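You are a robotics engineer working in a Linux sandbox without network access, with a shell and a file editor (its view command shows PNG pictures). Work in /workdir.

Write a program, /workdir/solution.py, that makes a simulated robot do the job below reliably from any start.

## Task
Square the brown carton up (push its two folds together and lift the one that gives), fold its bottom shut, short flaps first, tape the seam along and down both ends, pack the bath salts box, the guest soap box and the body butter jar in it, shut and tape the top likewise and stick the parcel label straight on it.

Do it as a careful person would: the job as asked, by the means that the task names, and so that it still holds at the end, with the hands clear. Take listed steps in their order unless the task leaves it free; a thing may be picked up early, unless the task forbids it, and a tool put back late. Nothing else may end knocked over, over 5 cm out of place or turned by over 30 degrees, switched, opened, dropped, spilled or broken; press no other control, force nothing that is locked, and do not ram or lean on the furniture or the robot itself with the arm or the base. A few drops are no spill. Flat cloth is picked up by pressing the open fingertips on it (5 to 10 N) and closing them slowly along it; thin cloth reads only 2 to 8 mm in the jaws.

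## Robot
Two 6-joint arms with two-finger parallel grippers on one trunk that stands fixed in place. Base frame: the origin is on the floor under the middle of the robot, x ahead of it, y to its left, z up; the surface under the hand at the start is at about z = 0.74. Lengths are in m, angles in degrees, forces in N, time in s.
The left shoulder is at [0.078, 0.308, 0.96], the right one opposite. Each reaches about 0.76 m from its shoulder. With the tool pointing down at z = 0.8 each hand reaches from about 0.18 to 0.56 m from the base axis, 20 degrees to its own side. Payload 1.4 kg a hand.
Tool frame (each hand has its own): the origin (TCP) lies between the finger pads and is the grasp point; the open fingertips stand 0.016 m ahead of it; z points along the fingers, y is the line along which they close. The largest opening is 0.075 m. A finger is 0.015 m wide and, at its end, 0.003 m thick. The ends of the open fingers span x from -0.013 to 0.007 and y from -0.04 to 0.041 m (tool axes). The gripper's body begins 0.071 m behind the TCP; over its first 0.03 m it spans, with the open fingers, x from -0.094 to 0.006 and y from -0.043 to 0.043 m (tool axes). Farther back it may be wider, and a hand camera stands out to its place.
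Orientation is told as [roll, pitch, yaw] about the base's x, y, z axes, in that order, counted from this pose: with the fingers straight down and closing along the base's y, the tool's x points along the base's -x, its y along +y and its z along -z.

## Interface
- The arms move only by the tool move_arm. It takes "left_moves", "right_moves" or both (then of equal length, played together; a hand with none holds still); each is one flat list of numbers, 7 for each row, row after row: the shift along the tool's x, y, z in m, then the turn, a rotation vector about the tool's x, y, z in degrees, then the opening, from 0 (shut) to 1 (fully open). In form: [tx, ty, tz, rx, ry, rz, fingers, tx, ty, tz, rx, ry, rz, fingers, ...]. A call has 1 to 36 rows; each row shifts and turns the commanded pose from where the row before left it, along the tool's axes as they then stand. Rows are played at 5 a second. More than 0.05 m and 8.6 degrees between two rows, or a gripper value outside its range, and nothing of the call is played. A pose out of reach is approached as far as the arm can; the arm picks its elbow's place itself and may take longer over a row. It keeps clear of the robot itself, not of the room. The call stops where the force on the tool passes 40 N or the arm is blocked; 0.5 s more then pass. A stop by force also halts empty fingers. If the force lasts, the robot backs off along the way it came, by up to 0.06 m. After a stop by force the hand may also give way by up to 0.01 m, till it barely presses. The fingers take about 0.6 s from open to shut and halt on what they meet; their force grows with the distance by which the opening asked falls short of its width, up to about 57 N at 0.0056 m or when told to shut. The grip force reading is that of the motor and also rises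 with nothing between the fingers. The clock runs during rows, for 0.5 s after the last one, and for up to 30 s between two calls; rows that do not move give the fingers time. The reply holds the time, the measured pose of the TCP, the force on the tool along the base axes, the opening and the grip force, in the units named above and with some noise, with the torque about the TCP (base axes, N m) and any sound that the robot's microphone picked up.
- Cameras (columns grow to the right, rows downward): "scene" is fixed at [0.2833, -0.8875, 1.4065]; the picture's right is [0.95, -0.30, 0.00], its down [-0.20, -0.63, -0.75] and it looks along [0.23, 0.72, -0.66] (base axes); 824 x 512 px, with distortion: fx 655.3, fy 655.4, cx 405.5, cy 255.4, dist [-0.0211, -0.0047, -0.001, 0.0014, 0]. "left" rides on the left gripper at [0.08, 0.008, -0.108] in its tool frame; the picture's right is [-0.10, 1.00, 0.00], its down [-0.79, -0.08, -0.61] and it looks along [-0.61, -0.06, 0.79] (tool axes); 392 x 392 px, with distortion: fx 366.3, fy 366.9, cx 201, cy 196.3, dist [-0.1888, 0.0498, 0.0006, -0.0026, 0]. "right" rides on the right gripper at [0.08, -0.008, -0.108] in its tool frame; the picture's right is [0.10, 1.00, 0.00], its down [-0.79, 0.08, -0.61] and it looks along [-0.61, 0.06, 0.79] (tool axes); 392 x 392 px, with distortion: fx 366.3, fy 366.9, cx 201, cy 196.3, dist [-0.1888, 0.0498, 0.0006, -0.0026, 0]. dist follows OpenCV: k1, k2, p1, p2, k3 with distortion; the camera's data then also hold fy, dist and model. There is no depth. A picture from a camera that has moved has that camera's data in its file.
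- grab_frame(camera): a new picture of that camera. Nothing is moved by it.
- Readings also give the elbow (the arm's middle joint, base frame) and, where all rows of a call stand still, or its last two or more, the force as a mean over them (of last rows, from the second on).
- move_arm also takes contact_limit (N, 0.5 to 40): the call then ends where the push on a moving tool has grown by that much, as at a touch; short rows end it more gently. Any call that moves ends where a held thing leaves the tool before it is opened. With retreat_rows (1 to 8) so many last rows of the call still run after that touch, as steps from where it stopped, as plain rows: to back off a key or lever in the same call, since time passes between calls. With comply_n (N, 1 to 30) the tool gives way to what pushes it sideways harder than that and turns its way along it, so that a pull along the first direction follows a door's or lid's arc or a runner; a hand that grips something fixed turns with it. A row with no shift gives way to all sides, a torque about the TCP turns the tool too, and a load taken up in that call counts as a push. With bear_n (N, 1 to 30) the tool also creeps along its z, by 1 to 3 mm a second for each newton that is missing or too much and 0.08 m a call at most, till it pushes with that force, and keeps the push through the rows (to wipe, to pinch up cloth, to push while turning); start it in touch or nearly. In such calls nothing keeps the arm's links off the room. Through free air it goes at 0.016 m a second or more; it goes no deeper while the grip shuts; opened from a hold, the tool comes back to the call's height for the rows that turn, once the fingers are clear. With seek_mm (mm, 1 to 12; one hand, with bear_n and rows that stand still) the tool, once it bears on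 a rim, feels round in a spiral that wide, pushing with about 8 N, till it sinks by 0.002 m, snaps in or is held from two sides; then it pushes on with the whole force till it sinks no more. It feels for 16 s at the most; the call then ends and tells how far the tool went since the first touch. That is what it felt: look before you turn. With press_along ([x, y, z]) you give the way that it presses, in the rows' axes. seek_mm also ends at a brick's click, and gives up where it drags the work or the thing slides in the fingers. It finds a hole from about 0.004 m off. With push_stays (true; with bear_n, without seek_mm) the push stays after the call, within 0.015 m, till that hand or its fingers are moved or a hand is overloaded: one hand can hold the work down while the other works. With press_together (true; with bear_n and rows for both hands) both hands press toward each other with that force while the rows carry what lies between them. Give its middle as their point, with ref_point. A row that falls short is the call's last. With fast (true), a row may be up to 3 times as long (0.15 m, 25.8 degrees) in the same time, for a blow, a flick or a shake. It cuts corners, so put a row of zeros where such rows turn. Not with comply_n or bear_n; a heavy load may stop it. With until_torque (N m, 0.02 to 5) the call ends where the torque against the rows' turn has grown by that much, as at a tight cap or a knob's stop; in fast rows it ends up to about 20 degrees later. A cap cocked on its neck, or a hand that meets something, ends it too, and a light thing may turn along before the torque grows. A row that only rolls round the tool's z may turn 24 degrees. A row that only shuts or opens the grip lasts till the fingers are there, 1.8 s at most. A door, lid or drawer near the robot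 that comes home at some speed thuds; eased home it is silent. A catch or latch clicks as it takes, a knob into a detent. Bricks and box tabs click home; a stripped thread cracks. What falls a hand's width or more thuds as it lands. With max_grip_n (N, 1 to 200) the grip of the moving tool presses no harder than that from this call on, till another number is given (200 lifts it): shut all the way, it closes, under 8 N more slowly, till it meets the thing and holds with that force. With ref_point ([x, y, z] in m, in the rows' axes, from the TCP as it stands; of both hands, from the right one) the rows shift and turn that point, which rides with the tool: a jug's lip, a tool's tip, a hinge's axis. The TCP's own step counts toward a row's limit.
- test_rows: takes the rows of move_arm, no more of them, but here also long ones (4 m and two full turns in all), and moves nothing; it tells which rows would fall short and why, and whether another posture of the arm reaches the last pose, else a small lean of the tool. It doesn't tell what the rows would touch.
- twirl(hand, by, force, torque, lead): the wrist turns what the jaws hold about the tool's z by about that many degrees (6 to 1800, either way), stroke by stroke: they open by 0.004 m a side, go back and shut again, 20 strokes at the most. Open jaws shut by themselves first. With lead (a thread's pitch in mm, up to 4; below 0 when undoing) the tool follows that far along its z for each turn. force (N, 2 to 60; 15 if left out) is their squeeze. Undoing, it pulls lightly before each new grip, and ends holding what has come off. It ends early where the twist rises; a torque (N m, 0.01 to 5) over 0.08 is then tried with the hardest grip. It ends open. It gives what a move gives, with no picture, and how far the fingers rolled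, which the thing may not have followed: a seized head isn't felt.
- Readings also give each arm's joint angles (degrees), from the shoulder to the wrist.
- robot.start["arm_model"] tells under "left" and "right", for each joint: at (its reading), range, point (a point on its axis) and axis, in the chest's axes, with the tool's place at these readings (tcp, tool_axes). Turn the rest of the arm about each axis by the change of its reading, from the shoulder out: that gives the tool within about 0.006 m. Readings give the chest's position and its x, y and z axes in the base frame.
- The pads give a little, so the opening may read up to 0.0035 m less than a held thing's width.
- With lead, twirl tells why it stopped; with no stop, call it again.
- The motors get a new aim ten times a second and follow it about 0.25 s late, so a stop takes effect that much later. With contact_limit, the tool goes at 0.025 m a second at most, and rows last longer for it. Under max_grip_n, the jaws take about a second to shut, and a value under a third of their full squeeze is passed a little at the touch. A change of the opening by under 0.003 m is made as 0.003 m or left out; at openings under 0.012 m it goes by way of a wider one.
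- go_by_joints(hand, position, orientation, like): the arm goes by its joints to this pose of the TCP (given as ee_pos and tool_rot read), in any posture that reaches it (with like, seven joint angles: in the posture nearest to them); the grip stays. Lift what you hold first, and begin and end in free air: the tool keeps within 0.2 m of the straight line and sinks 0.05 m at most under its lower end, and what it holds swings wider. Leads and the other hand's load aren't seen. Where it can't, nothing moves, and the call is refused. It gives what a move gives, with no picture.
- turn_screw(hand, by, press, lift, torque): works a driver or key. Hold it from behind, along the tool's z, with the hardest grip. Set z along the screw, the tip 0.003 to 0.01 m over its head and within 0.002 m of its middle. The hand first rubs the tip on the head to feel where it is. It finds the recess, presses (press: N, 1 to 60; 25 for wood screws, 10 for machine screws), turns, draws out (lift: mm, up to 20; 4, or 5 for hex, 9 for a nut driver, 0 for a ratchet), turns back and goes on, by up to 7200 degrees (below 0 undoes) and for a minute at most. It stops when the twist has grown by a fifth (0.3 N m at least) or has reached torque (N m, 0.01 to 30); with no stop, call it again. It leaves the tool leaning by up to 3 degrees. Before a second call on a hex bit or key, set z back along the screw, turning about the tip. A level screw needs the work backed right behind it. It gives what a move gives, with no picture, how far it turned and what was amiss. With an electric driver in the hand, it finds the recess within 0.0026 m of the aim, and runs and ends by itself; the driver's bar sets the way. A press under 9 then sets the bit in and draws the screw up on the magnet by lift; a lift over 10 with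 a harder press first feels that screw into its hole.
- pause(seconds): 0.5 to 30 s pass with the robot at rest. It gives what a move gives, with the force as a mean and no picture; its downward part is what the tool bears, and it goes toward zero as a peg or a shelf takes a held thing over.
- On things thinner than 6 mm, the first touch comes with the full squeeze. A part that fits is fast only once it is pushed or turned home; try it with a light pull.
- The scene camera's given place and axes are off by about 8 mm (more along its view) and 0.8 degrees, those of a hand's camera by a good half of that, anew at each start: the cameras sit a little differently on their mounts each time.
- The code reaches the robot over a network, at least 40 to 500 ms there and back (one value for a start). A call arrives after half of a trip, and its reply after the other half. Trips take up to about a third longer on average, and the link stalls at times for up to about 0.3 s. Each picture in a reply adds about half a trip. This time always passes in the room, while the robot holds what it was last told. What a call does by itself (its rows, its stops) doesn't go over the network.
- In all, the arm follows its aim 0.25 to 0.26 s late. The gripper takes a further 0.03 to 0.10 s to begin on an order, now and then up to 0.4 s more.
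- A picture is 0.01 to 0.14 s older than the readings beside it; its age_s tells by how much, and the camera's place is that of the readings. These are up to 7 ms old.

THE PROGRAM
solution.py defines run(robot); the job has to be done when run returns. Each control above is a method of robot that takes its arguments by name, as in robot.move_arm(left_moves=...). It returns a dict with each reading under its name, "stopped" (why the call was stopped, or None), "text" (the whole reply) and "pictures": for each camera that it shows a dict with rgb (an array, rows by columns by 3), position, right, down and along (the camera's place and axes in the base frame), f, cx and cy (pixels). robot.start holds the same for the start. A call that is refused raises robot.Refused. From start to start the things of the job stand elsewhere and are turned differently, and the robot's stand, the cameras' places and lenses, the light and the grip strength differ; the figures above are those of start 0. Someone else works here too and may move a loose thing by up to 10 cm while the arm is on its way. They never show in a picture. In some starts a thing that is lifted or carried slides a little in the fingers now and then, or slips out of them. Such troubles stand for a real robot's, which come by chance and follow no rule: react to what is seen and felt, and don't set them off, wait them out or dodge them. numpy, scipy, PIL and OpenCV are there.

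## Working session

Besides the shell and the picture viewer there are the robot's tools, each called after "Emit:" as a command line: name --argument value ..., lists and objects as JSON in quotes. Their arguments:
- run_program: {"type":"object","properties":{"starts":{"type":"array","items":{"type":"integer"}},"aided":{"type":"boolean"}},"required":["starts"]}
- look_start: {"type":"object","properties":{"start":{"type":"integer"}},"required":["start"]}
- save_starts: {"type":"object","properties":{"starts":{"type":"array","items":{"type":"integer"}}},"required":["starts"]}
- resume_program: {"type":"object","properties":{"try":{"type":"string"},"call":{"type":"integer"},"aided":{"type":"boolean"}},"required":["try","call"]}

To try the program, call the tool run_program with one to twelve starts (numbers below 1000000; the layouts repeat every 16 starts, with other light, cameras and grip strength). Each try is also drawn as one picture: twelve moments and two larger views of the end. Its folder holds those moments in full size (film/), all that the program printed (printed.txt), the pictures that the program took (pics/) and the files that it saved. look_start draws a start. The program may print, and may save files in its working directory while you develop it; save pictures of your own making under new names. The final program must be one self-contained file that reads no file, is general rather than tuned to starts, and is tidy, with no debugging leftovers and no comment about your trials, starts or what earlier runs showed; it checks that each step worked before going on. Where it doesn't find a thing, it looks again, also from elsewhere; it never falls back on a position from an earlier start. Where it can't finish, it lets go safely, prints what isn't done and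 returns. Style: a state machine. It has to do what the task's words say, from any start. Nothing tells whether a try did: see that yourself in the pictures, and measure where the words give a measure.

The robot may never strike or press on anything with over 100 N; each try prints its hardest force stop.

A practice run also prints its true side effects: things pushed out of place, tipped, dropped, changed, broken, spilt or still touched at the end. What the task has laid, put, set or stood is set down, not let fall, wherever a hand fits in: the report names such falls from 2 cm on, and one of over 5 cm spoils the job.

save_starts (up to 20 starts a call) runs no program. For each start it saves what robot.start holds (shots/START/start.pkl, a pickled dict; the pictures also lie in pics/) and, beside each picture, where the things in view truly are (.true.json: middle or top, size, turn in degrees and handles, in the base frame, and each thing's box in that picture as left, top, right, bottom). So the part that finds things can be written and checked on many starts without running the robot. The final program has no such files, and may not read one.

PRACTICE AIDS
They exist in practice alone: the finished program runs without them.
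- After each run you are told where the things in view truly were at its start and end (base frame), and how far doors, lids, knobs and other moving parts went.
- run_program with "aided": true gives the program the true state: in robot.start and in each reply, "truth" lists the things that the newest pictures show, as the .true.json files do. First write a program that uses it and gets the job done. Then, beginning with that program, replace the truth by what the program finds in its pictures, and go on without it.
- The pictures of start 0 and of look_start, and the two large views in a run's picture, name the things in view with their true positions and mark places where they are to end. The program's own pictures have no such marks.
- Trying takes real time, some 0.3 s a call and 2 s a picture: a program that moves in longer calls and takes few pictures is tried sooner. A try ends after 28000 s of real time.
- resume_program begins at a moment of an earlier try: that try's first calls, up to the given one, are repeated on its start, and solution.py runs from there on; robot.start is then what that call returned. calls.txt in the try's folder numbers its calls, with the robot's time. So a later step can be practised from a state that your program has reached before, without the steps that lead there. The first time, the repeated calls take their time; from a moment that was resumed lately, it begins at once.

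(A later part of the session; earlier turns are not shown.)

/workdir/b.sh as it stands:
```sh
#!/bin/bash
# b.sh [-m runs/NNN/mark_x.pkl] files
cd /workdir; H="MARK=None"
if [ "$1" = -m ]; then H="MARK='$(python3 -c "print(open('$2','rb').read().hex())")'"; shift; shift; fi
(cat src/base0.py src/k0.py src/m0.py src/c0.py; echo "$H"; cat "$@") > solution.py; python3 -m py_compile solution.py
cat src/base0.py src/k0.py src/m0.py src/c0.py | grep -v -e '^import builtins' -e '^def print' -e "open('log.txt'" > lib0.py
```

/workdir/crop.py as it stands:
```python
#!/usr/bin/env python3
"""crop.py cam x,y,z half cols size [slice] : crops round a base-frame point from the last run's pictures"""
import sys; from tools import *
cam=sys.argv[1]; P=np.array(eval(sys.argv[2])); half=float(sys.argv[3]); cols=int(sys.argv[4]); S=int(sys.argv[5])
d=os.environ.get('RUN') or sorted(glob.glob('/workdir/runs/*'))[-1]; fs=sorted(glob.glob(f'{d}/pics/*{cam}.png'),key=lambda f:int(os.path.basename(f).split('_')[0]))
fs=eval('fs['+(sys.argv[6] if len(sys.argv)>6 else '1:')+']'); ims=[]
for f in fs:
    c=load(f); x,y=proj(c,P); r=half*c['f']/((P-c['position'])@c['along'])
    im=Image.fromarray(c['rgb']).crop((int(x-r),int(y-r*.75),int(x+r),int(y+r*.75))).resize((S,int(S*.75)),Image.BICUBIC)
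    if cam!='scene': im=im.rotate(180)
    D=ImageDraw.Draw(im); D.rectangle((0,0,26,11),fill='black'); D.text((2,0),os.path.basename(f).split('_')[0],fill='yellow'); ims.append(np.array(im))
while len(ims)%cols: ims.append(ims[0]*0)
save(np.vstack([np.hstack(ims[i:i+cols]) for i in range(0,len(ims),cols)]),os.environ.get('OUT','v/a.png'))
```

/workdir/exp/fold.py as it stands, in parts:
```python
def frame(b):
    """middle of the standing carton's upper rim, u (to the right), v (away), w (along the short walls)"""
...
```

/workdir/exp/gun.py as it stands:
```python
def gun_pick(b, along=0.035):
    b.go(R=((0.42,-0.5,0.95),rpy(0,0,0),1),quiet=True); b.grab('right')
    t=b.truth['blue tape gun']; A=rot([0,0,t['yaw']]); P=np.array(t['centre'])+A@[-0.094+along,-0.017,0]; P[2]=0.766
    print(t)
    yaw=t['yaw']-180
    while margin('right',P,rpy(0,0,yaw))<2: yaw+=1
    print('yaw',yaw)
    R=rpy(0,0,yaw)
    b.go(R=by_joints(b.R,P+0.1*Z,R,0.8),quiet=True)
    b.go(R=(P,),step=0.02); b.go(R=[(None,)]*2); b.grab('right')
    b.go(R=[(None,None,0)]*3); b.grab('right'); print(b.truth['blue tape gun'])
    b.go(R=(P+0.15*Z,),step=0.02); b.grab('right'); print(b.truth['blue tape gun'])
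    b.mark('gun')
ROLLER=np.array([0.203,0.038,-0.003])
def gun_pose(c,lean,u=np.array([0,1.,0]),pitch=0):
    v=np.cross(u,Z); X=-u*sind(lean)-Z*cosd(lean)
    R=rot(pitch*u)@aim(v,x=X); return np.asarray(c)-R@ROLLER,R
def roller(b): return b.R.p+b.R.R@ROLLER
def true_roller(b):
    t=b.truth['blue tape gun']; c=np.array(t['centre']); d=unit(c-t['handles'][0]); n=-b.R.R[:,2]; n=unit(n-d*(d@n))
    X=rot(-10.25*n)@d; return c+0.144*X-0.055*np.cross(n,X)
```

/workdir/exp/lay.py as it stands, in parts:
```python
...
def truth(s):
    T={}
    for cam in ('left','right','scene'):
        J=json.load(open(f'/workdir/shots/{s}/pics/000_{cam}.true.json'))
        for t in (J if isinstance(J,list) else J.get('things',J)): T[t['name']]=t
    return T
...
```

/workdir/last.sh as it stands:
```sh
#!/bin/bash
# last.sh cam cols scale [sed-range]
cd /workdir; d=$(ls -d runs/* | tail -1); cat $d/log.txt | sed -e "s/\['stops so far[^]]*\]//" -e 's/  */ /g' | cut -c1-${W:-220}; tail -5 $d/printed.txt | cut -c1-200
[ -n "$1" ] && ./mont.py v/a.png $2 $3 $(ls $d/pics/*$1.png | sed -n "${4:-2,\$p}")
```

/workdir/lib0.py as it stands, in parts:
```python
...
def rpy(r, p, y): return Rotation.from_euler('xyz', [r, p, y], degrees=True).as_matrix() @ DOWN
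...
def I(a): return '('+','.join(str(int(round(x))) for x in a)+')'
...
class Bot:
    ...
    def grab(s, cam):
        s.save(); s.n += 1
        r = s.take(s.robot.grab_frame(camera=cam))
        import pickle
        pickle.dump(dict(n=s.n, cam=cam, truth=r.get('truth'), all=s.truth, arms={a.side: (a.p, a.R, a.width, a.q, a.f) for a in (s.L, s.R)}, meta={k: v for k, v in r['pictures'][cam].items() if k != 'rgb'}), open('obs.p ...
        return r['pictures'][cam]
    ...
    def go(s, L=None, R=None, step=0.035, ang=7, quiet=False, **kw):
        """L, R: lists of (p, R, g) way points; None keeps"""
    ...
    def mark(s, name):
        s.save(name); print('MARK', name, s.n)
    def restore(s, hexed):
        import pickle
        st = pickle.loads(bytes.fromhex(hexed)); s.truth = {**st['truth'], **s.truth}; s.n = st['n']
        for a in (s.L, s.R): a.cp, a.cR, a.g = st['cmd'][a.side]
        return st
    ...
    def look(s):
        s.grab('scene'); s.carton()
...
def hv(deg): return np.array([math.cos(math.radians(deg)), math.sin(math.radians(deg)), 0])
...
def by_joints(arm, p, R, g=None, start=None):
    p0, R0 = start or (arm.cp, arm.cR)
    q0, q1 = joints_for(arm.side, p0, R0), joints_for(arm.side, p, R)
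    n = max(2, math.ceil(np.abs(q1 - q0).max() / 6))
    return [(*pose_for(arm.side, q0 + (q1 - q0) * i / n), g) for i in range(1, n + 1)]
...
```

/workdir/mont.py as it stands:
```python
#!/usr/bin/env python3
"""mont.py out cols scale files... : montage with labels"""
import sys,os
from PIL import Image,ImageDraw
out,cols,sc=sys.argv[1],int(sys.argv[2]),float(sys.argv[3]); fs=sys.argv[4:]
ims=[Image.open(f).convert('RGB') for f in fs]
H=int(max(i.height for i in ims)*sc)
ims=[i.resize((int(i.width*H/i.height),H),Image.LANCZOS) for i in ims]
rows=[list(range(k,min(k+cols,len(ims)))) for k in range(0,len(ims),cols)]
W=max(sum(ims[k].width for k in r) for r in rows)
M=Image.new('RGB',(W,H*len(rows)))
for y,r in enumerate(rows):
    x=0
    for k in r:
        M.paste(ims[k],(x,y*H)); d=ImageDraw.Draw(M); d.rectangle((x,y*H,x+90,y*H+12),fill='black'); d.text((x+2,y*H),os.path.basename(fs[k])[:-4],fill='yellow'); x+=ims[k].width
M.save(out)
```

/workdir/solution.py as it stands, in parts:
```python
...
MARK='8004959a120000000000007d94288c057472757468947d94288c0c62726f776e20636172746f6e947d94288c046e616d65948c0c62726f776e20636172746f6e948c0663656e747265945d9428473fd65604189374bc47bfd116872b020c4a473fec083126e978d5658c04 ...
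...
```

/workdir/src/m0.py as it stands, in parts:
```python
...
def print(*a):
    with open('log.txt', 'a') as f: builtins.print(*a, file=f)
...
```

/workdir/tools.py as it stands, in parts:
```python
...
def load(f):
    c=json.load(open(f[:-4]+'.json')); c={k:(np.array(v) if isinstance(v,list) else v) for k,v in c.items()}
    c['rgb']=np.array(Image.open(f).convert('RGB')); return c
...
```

Emit:
resume_program --try "056_start5" --call 130 --aided true

```text
start 5: the program ran to its end; ended at 169 s after 18 calls; force stops 0; side effects: pc carton back bottom is still touched; pc carton front bottom is still touched; pc gun is still touched; picture: runs/060_start5/film.png
truly, at the start (base frame, m): brown carton middle [0.511, -0.173, 0.742], turned -94.0 degrees; bath salts box middle [0.54, 0.1, 0.763], turned -90.0 degrees; brown carton inside top [0.466, -0.17, 0.828], turned -94.0 degrees; guest soap box middle [0.445, 0.142, 0.759], turned -90.0 degrees; body butter jar middle [0.445, 0.045, 0.764], turned -90.0 degrees; parcel label middle [0.684, 0.07, 0.815], turned -90.0 degrees; brown carton left bottom flap middle [0.424, -0.132, 0.749], turned to 0.0 degrees (shut 90.0, open 0.0); brown carton front bottom flap middle [0.417, -0.166, 0.742], turned to 0.0 degrees (shut 90.0, open 0.0); brown carton back bottom flap middle [0.406, -0.336, 0.752], turned to 0.0 degrees (shut 90.0, open 0.0); brown carton left wall middle [0.513, -0.138, 0.749], turned to 2.0 degrees (shut 90.0, open 0.0); brown carton right bottom flap middle [0.408, -0.371, 0.745], turned to -0.0 degrees (shut 90.0, open 0.0); brown carton back wall middle [0.5, -0.342, 0.752], turned to 178.0 degrees (shut 90.0, open 0.0); brown carton right wall middle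 [0.497, -0.377, 0.745], turned to 2.0 degrees (shut 90.0, open 0.0); brown carton left top flap middle [0.603, -0.144, 0.749], turned to 0.0 degrees (shut 90.0, open 0.0); brown carton front top flap middle [0.605, -0.179, 0.742], turned to 0.0 degrees (shut 90.0, open 0.0); toiletries tray middle [0.49, 0.1, 0.745], turned -90.0 degrees
truly, at the end (base frame, m): brown carton middle [0.359, -0.268, 0.876], turned -94.0 degrees; bath salts box middle [0.54, 0.1, 0.763], turned -90.0 degrees; brown carton inside top [0.446, -0.273, 0.921], turned -94.0 degrees; guest soap box middle [0.445, 0.142, 0.759], turned -90.0 degrees; body butter jar middle [0.446, 0.051, 0.764], turned -90.0 degrees; parcel label middle [0.684, 0.07, 0.815], turned -90.0 degrees; brown carton left bottom flap middle [0.452, -0.193, 0.923], turned to 90.0 degrees (shut 90.0, open 0.0); brown carton front bottom flap middle [0.402, -0.27, 0.927], turned to 90.3 degrees (shut 90.0, open 0.0); brown carton back bottom flap middle [0.49, -0.273, 0.927], turned to 90.1 degrees (shut 90.0, open 0.0); blue tape gun middle [0.416, -0.5, 0.996], turned 81.0 degrees; brown carton left wall middle [0.454, -0.15, 0.876], turned to 90.9 degrees (shut 90.0, open 0.0); brown carton right bottom flap middle [0.44, -0.35, 0.923], turned to 90.0 degrees (shut 90.0, open 0.0); brown carton back wall middle [0.533, -0.276, 0.876], turned to 89.1 degrees (shut 90.0, open 0.0); brown carton right wall middle [0.438, -0.393, 0.876], turned to 90.9 degrees (shut 90.0, open 0.0); brown carton front top flap middle [0.356, -0.267, 0.783], turned to -4.9 degrees (shut 90.0, open 0.0); brown carton right top flap middle [0.438, -0.394, 0.786], turned to -0.4 degrees (shut 90.0, open 0.0)
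truly, parts that move: brown carton left bottom flap turns from 90 (shut) to 0 (open) degrees: 0 at the start, 0 to 90 on the way, 90 at the end; brown carton front bottom flap turns from 90 (shut) to 0 (open) degrees: 0 at the start, 0 to 90.3 on the way, 90.3 at the end; brown carton back bottom flap turns from 90 (shut) to 0 (open) degrees: 0 at the start, 0 to 90.2 on the way, 90.1 at the end; brown carton left wall turns from 90 (shut) to 0 (open) degrees: 2 at the start, 2 to 90.9 on the way, 90.9 at the end; brown carton right bottom flap turns from 90 (shut) to 0 (open) degrees: -0 at the start, -0 to 90 on the way, 90 at the end; brown carton back wall turns from 90 (shut) to 0 (open) degrees: 178 at the start, 89.1 to 178 on the way, 89.1 at the end; brown carton right wall turns from 90 (shut) to 0 (open) degrees: 2 at the start, 2 to 90.9 on the way, 90.9 at the end; brown carton left top flap turns from 90 (shut) to 0 (open) degrees: 0 at the start, 0 to 0 on the way, 0 at the end
```

```bash
cd /workdir; W=300 ./last.sh; ./crop.py scene 0.43,-0.37,0.93 0.13 4 340 '-4:'
```

```text
 carton (349,-267,876) -94.0 90 bbf=85 btf=-1 bw=89 fbf=86 ftf=2 lbf=90 ltf=1 lw=91 rbf=90 rw=91
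frame (431,-271,930) [-0.0698 -0.9976 0. ] [ 0.9985 -0.0541 0. ]
#134 t159.4 R p(414,-565,938) e(1,-3,-2) eR(8,1,-1) f(-2,-2,6) w22 
 roller (89,-2,29) (88,3,28) [1.09 0.18 0.35] lean 83
#138 t162.7 R p(415,-561,973) e(1,-3,-2) eR(7,1,-1) f(-2,-3,6) w22 
 roller (84,-6,25) (86,-2,26) [0.96 0.26 0.41] lean 73
#142 t166.0 R p(416,-550,1010) e(1,-2,0) eR(5,1,-1) f(-1,-2,6) w22 
 roller (82,-7,19) (85,-2,19) [0.77 0.4 0.49] lean 60
#146 t169.1 R p(417,-532,1041) e(1,0,-1) eR(4,1,0) f(-2,-2,6) w22 
 roller (80,-9,13) (84,-7,13) [0.59 0.49 0.43] lean 49
```

View /workdir/v/a.png

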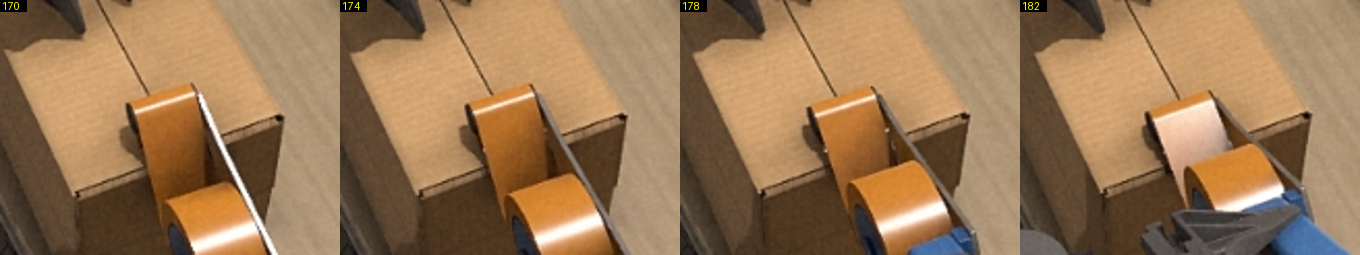

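```bash
cd /workdir; cat exp/lay.py; python3 - <<'E'
import json,glob,numpy as np
for s in range(16):
    T={}
    for f in glob.glob(f'shots/{s}/pics/*.true.json'):
        for t in json.load(open(f))['things']: T[t['name']]=t
    def g(n): 
        t=T.get(n); return '      -      ' if not t else f"{t['centre'][0]*1000:3.0f},{t['centre'][1]*1000:4.0f},{t['yaw']:4.0f}"
    sc=json.load(open(f'shots/{s}/pics/000_scene.json'))
    print(s,'C',g('brown carton'),'T',g('toiletries tray'),'G',g('blue tape gun'),'Lb',g('parcel label'),'Lf',g('carton leaflet'),'cam',np.round(sc['position'],2),round(sc['f']))
print(sorted(T))
E
```

```text
import sys; sys.path.insert(0,'/workdir')
from tools import *
def truth(s):
    T={}
    for cam in ('left','right','scene'):
        J=json.load(open(f'/workdir/shots/{s}/pics/000_{cam}.true.json'))
        for t in (J if isinstance(J,list) else J.get('things',J)): T[t['name']]=t
    return T
if __name__=='__main__':
    names=set()
    for s in range(16):
        T=truth(s); names|=set(T)
        f=lambda n:(I(np.array(T[n]['centre'][:2])*1000)+str(int(T[n]['yaw']))) if n in T else '-'
        c=json.load(open(f'/workdir/shots/{s}/pics/000_scene.json'))
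        print(s,'cart',f('brown carton'),'salts',f('bath salts box'),'soap',f('guest soap box'),'jar',f('body butter jar'),'lab',f('parcel label'),'gun',f('blue tape gun'),'cam',I(np.array(c['position'])*100))
    print([n for n in names if not n.startswith('brown')])
0 C 499,-241,-100 T       -       G       -       Lb 674,  67, -96 Lf       -       cam [ 0.28 -0.89  1.41] 655
1 C 507,-204, -85 T 490,  50, -90 G       -       Lb 683,  56, -88 Lf       -       cam [ 0.47 -0.78  1.57] 677
2 C 509,-158,-108 T 490, 100, -90 G       -       Lb 655, 108, -97 Lf       -       cam [0.33 0.8  1.92] 677
3 C 460,-155, -90 T 453, 119,-156 G       -       Lb 634,  70, -90 Lf 770,-240, -90 cam [0.06 0.44 1.66] 472
4 C 441,-114, -81 T 440, 150, -90 G 459,-489,  -1 Lb 612, 140, -99 Lf       -       cam [0.07 0.42 1.67] 450
5 C 511,-173, -94 T 490, 100, -90 G       -       Lb 684,  70, -90 Lf       -       cam [ 0.14 -0.89  1.82] 677
6 C 374,-185, -92 T 390,  94, -87 G       -       Lb 562, 106, -91 Lf       -       cam [ 0.03 -0.89  1.77] 677
7 C 410,-155, -90 T 412,  91,  -5 G       -       Lb 584,  70, -90 Lf       -       cam [ 0.26 -0.76  1.45] 638
8 C 489,-187, -89 T       -       G       -       Lb 664,  54, -90 Lf       -       cam [ 0.22 -0.7   1.53] 677
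9 C 407,-266, -83 T 440,   0, -90 G       -       Lb 618,   6,-109 Lf       -       cam [-0.12 -0.65  1.45] 675
10 C 408,-124, -81 T 440, 150, -90 G       -       Lb 630, 137, -90 Lf       -       cam [ 0.15 -0.55  1.61] 677
11 C 496,-181, -87 T 491, 119,-165 G       -       Lb 678,  88, -78 Lf       -       cam [0.15 0.53 1.62] 490
12 C 433,-267, -82 T 440,   0, -90 G       -       Lb 601, -24, -92 Lf       -       cam [-0.29  0.54  1.84] 677
13 C 538,-282, -82 T 509,  -9, -87 G       -       Lb 676, -39, -87 Lf       -       cam [ 0.22 -0.89  1.41] 677
14 C 510,-205, -90 T 490,  50, -90 G 541,-620,   0 Lb 684,  20, -90 Lf       -       cam [0.02 0.48 1.57] 677
15 C 510,-205, -90 T 490,  50, -90 G       -       Lb 684,  20, -90 Lf       -       cam [ 0.22 -0.83  1.37] 644
['bath salts box', 'body butter jar', 'brown carton', 'brown carton back bottom flap', 'brown carton back wall', 'brown carton front bottom flap', 'brown carton front top flap', 'brown carton inside', 'brown carton left bottom flap', 'brown carton left top flap', 'brown carton left wall', 'brown carton right bottom flap', 'brown carton right wall', 'guest soap box', 'parcel label', 'toiletries tray']
```

```bash
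cd /workdir; cat >> exp/gun.py <<'E'
def gun_put(b,P,R):
    b.go(R=by_joints(b.R,P+0.12*Z,R),quiet=True)
    b.go(R=(P+0.03*Z,),quiet=True); b.go(R=(P+0.002*Z,),step=0.008)
    b.go(R=[(None,None,0.7)]*2,quiet=True); b.go(R=(P+0.14*Z,),quiet=True); b.grab('right'); print(b.truth['blue tape gun'])
def spin(b,c1,e=0.085,deep=0.012,**kw):
    m,u,v,w=frame(b); m=m+0.003*Z; a0=math.degrees(math.atan2(u[1],u[0]))
    def at(a,c,z): return (c+e*hv(a)+(0.016+z)*Z,rpy(0,0,a+180),1)
    p=at(a0,m,0.05); b.go(R=by_joints(b.R,p[0]+0.03*Z,p[1],1)+[p],quiet=True); b.grab('right')
    b.go(R=at(a0,m,-deep),step=0.01); b.look(); print(b.R.tq)
    b.mark('pressed'); c1=np.array([*c1,m[2]])
    b.go(R=at(a0,c1,-deep),step=0.015); b.look(); print(b.R.tq)
    for a in (-120,-150,-180,-210,-240,-270):
        b.go(R=[at(a+k,c1,-deep) for k in (20,10,0)],step=0.015,**kw); b.look(); print(b.R.tq, I(frame(b)[0]*1000))
    b.go(R=(b.R.cp+0.08*Z,)); b.look(); print(I(frame(b)[0]*1000))
    b.mark('spun')
E
cat > exp/sp1.py <<'E'
def run(robot):
    b=Bot(robot); b.restore(MARK); b.look()
    gun_put(b,np.array([0.482,-0.607,0.769]),rpy(0,0,-154)); b.mark('put')
    spin(b,(0.49,-0.24))
E
./b.sh -m runs/059_start5/mark_167.pkl exp/fold.py exp/gun.py exp/sp1.py
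```

```text
(no output)
```

Emit:
resume_program --try "059_start5" --call 167 --aided true

```text
start 5: the program ran to its end; ended at 230 s after 27 calls; force stops 0; side effects: pc tray was pushed out of place; picture: runs/061_start5/film.png
truly, at the start (base frame, m): brown carton middle [0.511, -0.173, 0.742], turned -94.0 degrees; bath salts box middle [0.54, 0.1, 0.763], turned -90.0 degrees; brown carton inside top [0.466, -0.17, 0.828], turned -94.0 degrees; guest soap box middle [0.445, 0.142, 0.759], turned -90.0 degrees; body butter jar middle [0.445, 0.045, 0.764], turned -90.0 degrees; parcel label middle [0.684, 0.07, 0.815], turned -90.0 degrees; brown carton left bottom flap middle [0.424, -0.132, 0.749], turned to 0.0 degrees (shut 90.0, open 0.0); brown carton front bottom flap middle [0.417, -0.166, 0.742], turned to 0.0 degrees (shut 90.0, open 0.0); brown carton back bottom flap middle [0.406, -0.336, 0.752], turned to 0.0 degrees (shut 90.0, open 0.0); brown carton left wall middle [0.513, -0.138, 0.749], turned to 2.0 degrees (shut 90.0, open 0.0); brown carton right bottom flap middle [0.408, -0.371, 0.745], turned to -0.0 degrees (shut 90.0, open 0.0); brown carton back wall middle [0.5, -0.342, 0.752], turned to 178.0 degrees (shut 90.0, open 0.0); brown carton right wall middle [0.497, -0.377, 0.745], turned to 2.0 degrees (shut 90.0, open 0.0); brown carton left top flap middle [0.603, -0.144, 0.749], turned to 0.0 degrees (shut 90.0, open 0.0); brown carton front top flap middle [0.605, -0.179, 0.742], turned to 0.0 degrees (shut 90.0, open 0.0); toiletries tray middle [0.49, 0.1, 0.745], turned -90.0 degrees
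truly, at the end (base frame, m): brown carton middle [0.409, -0.027, 0.876], turned -91.0 degrees; parcel label middle [0.684, 0.07, 0.815], turned -90.0 degrees; brown carton right bottom flap middle [0.495, -0.105, 0.923], turned to 89.7 degrees (shut 90.0, open 0.0); brown carton right wall middle [0.495, -0.148, 0.876], turned to 90.9 degrees (shut 90.0, open 0.0); brown carton front bottom flap middle [0.452, -0.027, 0.927], turned to 89.9 degrees (shut 90.0, open 0.0); brown carton back bottom flap middle [0.54, -0.025, 0.927], turned to 89.7 degrees (shut 90.0, open 0.0); brown carton left bottom flap middle [0.498, 0.053, 0.923], turned to 89.7 degrees (shut 90.0, open 0.0); brown carton left wall middle [0.497, 0.096, 0.876], turned to 90.9 degrees (shut 90.0, open 0.0); brown carton back wall middle [0.583, -0.025, 0.876], turned to 89.1 degrees (shut 90.0, open 0.0); brown carton right top flap middle [0.495, -0.148, 0.787], turned to 0.1 degrees (shut 90.0, open 0.0); brown carton front top flap middle [0.409, -0.027, 0.783], turned to -0.2 degrees (shut 90.0, open 0.0); toiletries tray middle [0.537, 0.197, 0.745], turned -93.0 degrees; carton leaflet middle [0.82, -0.24, 0.873], turned -90.0 degrees; label feeder middle [0.71, 0.07, 0.777], turned -90.0 degrees
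truly, parts that move: brown carton left bottom flap turns from 90 (shut) to 0 (open) degrees: 0 at the start, 0 to 90 on the way, 89.7 at the end; brown carton front bottom flap turns from 90 (shut) to 0 (open) degrees: 0 at the start, 0 to 90.3 on the way, 89.9 at the end; brown carton back bottom flap turns from 90 (shut) to 0 (open) degrees: 0 at the start, 0 to 90.3 on the way, 89.7 at the end; brown carton left wall turns from 90 (shut) to 0 (open) degrees: 2 at the start, 2 to 90.9 on the way, 90.9 at the end; brown carton right bottom flap turns from 90 (shut) to 0 (open) degrees: -0 at the start, -0 to 90 on the way, 89.7 at the end; brown carton back wall turns from 90 (shut) to 0 (open) degrees: 178 at the start, 89.1 to 178 on the way, 89.1 at the end; brown carton right wall turns from 90 (shut) to 0 (open) degrees: 2 at the start, 2 to 90.9 on the way, 90.9 at the end; brown carton left top flap turns from 90 (shut) to 0 (open) degrees: 0 at the start, 0 to 5.1 on the way, 5.1 at the end
```

```bash
cd /workdir; W=200 ./last.sh; ./crop.py scene 0.47,-0.25,0.9 0.25 4 340 '-8:'
```

```text
 carton (351,-267,876) -94.0 90 bbf=90 bw=89 fbf=90 lbf=90 ltf=1 lw=91 rbf=90 rw=91
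 !! margin right 0
#171 t202.6 R p(482,-604,774) e(0,3,3) eR(0,0,0) f(-1,0,4) w22 
 !! margin right -8
#173 t205.1 R p(487,-608,896) e(5,-1,-14) eR(-1,-1,0) f(6,-6,1) w53 right hand out of reach, approached as far as the arm can: row 4 (row 4: joint 4 at its end (1 is at the shoulder); short by 0.012 m
{'name': 'blue tape gun', 'centre': [0.525, -0.565, 0.769], 'size': [0.307, 0.125, 0.058], 'yaw': 27.0, 'tilt': 0, 'foot_top_z': [0.74, 0.798], 'handles': [[0.45, -0.623, 0.769]]}
MARK put 174
 !! margin right -3
#175 t210.8 R p(458,-466,950) e(21,-34,-25) eR(1,0,-43) f(10,-6,2) w75 right hand out of reach, approached as far as the arm can: row 25 (row 25: joint 4 at its end (1 is at the shoulder); short by 0.
#177 t216.1 R p(420,-357,937) e(-3,-1,4) eR(0,0,-1) f(6,0,4) w75 
 carton (311,-211,875) -104.0 88 bbf=90 bw=89 fbf=90 ftf=1 lbf=90 ltf=1 lw=91 rbf=90 rw=91
[ 0.01 0.16 -0.07]
MARK pressed 178
#179 t217.7 R p(479,-328,939) e(-5,-3,5) eR(-1,0,1) f(-8,-1,1) w75 
 carton (347,-196,876) -95.0 90 bbf=90 btf=1 bw=89 fbf=90 lbf=90 ltf=1 lw=91 rbf=90 rw=91
[0.06 0.07 0.09]
#181 t219.4 R p(447,-321,941) e(-1,-7,7) eR(-2,0,3) f(7,-3,7) w74 
 carton (330,-169,876) -98.0 90 bbf=90 btf=-1 bw=89 fbf=90 ftf=2 lbf=90 ltf=1 lw=91 rbf=90 rw=91
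[0.09 0.15 0.11] (414,-180,926)
#183 t221.3 R p(412,-293,941) e(-5,-10,7) eR(-2,1,3) f(7,-4,8) w74 
 carton (323,-121,876) -103.0 89 bbf=90 btf=-1 bw=89 fbf=90 ftf=2 lbf=90 ltf=1 lw=91 rbf=90 rw=91
[0.17 0.12 0.11] (406,-139,926)
#185 t223.1 R p(393,-254,943) e(-12,-14,9) eR(-3,2,4) f(4,-5,11) w74 
 carton (324,-79,876) -104.0 90 bbf=90 btf=-2 bw=89 fbf=90 ftf=2 lbf=90 ltf=5 lw=91 rbf=90 rw=91
[ 0.38 -0.13 0.17] (407,-98,926)
#187 t225.0 R p(397,-207,942) e(-19,-9,9) eR(-1,3,4) f(0,-5,10) w74 
 carton (341,-36,876) -101.0 90 bbf=90 btf=1 bw=89 fbf=90 lbf=90 ltf=5 lw=91 rbf=90 rw=91
[ 0.28 -0.18 0.1 ] (425,-51,926)
#189 t227.1 R p(433,-168,941) e(-14,-2,7) eR(0,1,2) f(-3,-2,3) w74 
 carton (380,-16,876) -96.0 90 bbf=90 btf=2 bw=89 fbf=90 lbf=90 ltf=5 lw=91 rbf=90 rw=91
[ 0.03 -0.05 0.06] (465,-24,926)
#191 t228.9 R p(479,-156,939) e(-11,-1,5) eR(0,0,3) f(-9,-4,-2) w75 
 carton (412,-28,876) -89.0 90 bbf=90 btf=2 bw=89 fbf=90 lbf=90 ltf=5 lw=91 rbf=90 rw=91
[-0.01 -0.04 0.16] (497,-25,926)
 !! margin right -17
#193 t230.0 R p(486,-154,977) e(-4,1,-36) eR(0,-1,1) f(-9,-3,-3) w75 right hand out of reach, approached as far as the arm can: row 2 (row 2: joint 4 at its end (1 is at the shoulder); short by 0.015 
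 carton (409,-27,876) -91.0 90 bbf=90 btf=2 bw=89 fbf=90 lbf=90 ltf=5 lw=91 rbf=90 rw=91
(494,-27,926)
MARK spun 194
```

View /workdir/v/a.png

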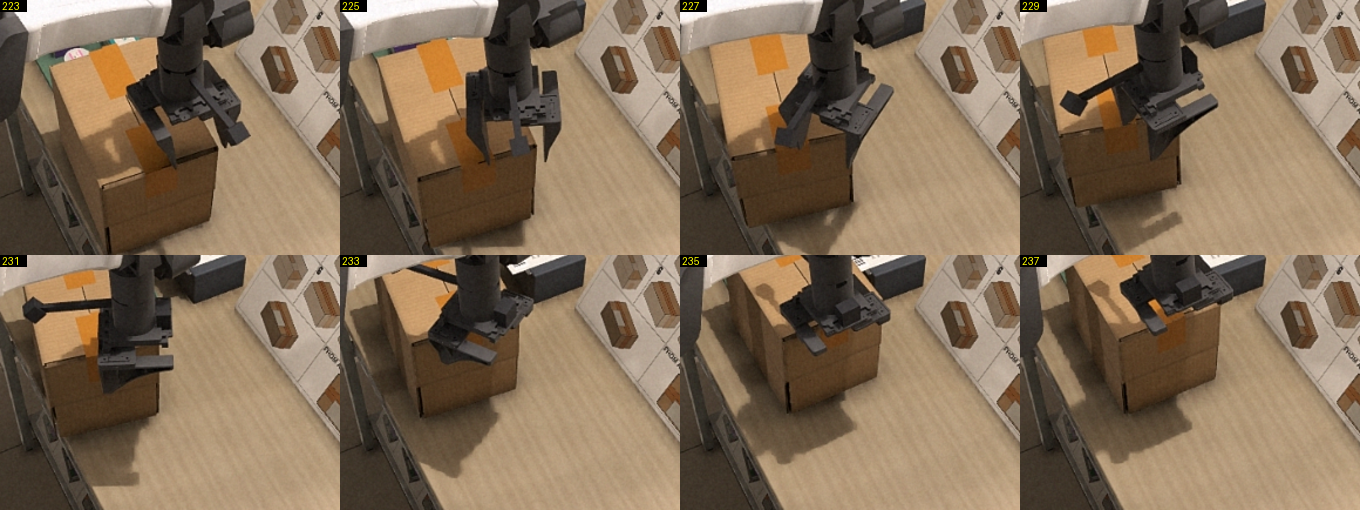

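```bash
cd /workdir && ls . exp src runs | head -150 && cat b.sh last.sh
```

```text
.:
__pycache__
b.sh
crop.py
dry.py
exp
last.sh
lib0.py
mont.py
pics
runs
shots
solution.py
src
start0
tools.py
v

exp:
br.py
br2.py
cr.py
e1.py
e2.py
e3.py
e4.py
f1.py
flip.py
fold.py
g1.py
g2.py
g3.py
g4.py
gun.py
ik1.py
ik2.py
lay.py
s1.py
s2.py
s3.py
s4.py
s5.py
s6.py
s7.py
sp1.py
sq.py
t1.py
t2.py
t3.py
t4.py
t5.py
t6.py
tp1.py
tp2.py
tp3.py
tp4.py
tp5.py
turn.py

runs:
002_start5
003_start5
004_start5
005_start0
006_start8
007_start8
008_start8
009_start8
010_start8
011_start8
012_start8
013_start8
014_start8
015_start8
016_start8
017_start8
018_start8
019_start8
020_start8
021_start5
022_start5
023_start5
024_start5
025_start15
026_start5
027_start15
028_start8
029_start8
030_start8
031_start8
032_start8
033_start5
034_start5
035_start5
036_start5
037_start5
038_start5
039_start5
040_start5
041_start5
042_start5
043_start5
044_start5
045_start5
046_start5
047_start5
048_start5
049_start5
050_start5
051_start5
052_start5
053_start5
054_start5
055_start5
056_start5
057_start5
058_start5
059_start5
060_start5
061_start5

src:
base0.py
c0.py
k0.py
m0.py
#!/bin/bash
# b.sh [-m runs/NNN/mark_x.pkl] files
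cd /workdir; H="MARK=None"
if [ "$1" = -m ]; then H="MARK='$(python3 -c "print(open('$2','rb').read().hex())")'"; shift; shift; fi
(cat src/base0.py src/k0.py src/m0.py src/c0.py; echo "$H"; cat "$@") > solution.py; python3 -m py_compile solution.py
cat src/base0.py src/k0.py src/m0.py src/c0.py | grep -v -e '^import builtins' -e '^def print' -e "open('log.txt'" > lib0.py
#!/bin/bash
# last.sh cam cols scale [sed-range]
cd /workdir; d=$(ls -d runs/* | tail -1); cat $d/log.txt | sed -e "s/\['stops so far[^]]*\]//" -e 's/  */ /g' | cut -c1-${W:-220}; tail -5 $d/printed.txt | cut -c1-200
[ -n "$1" ] && ./mont.py v/a.png $2 $3 $(ls $d/pics/*$1.png | sed -n "${4:-2,\$p}")
```

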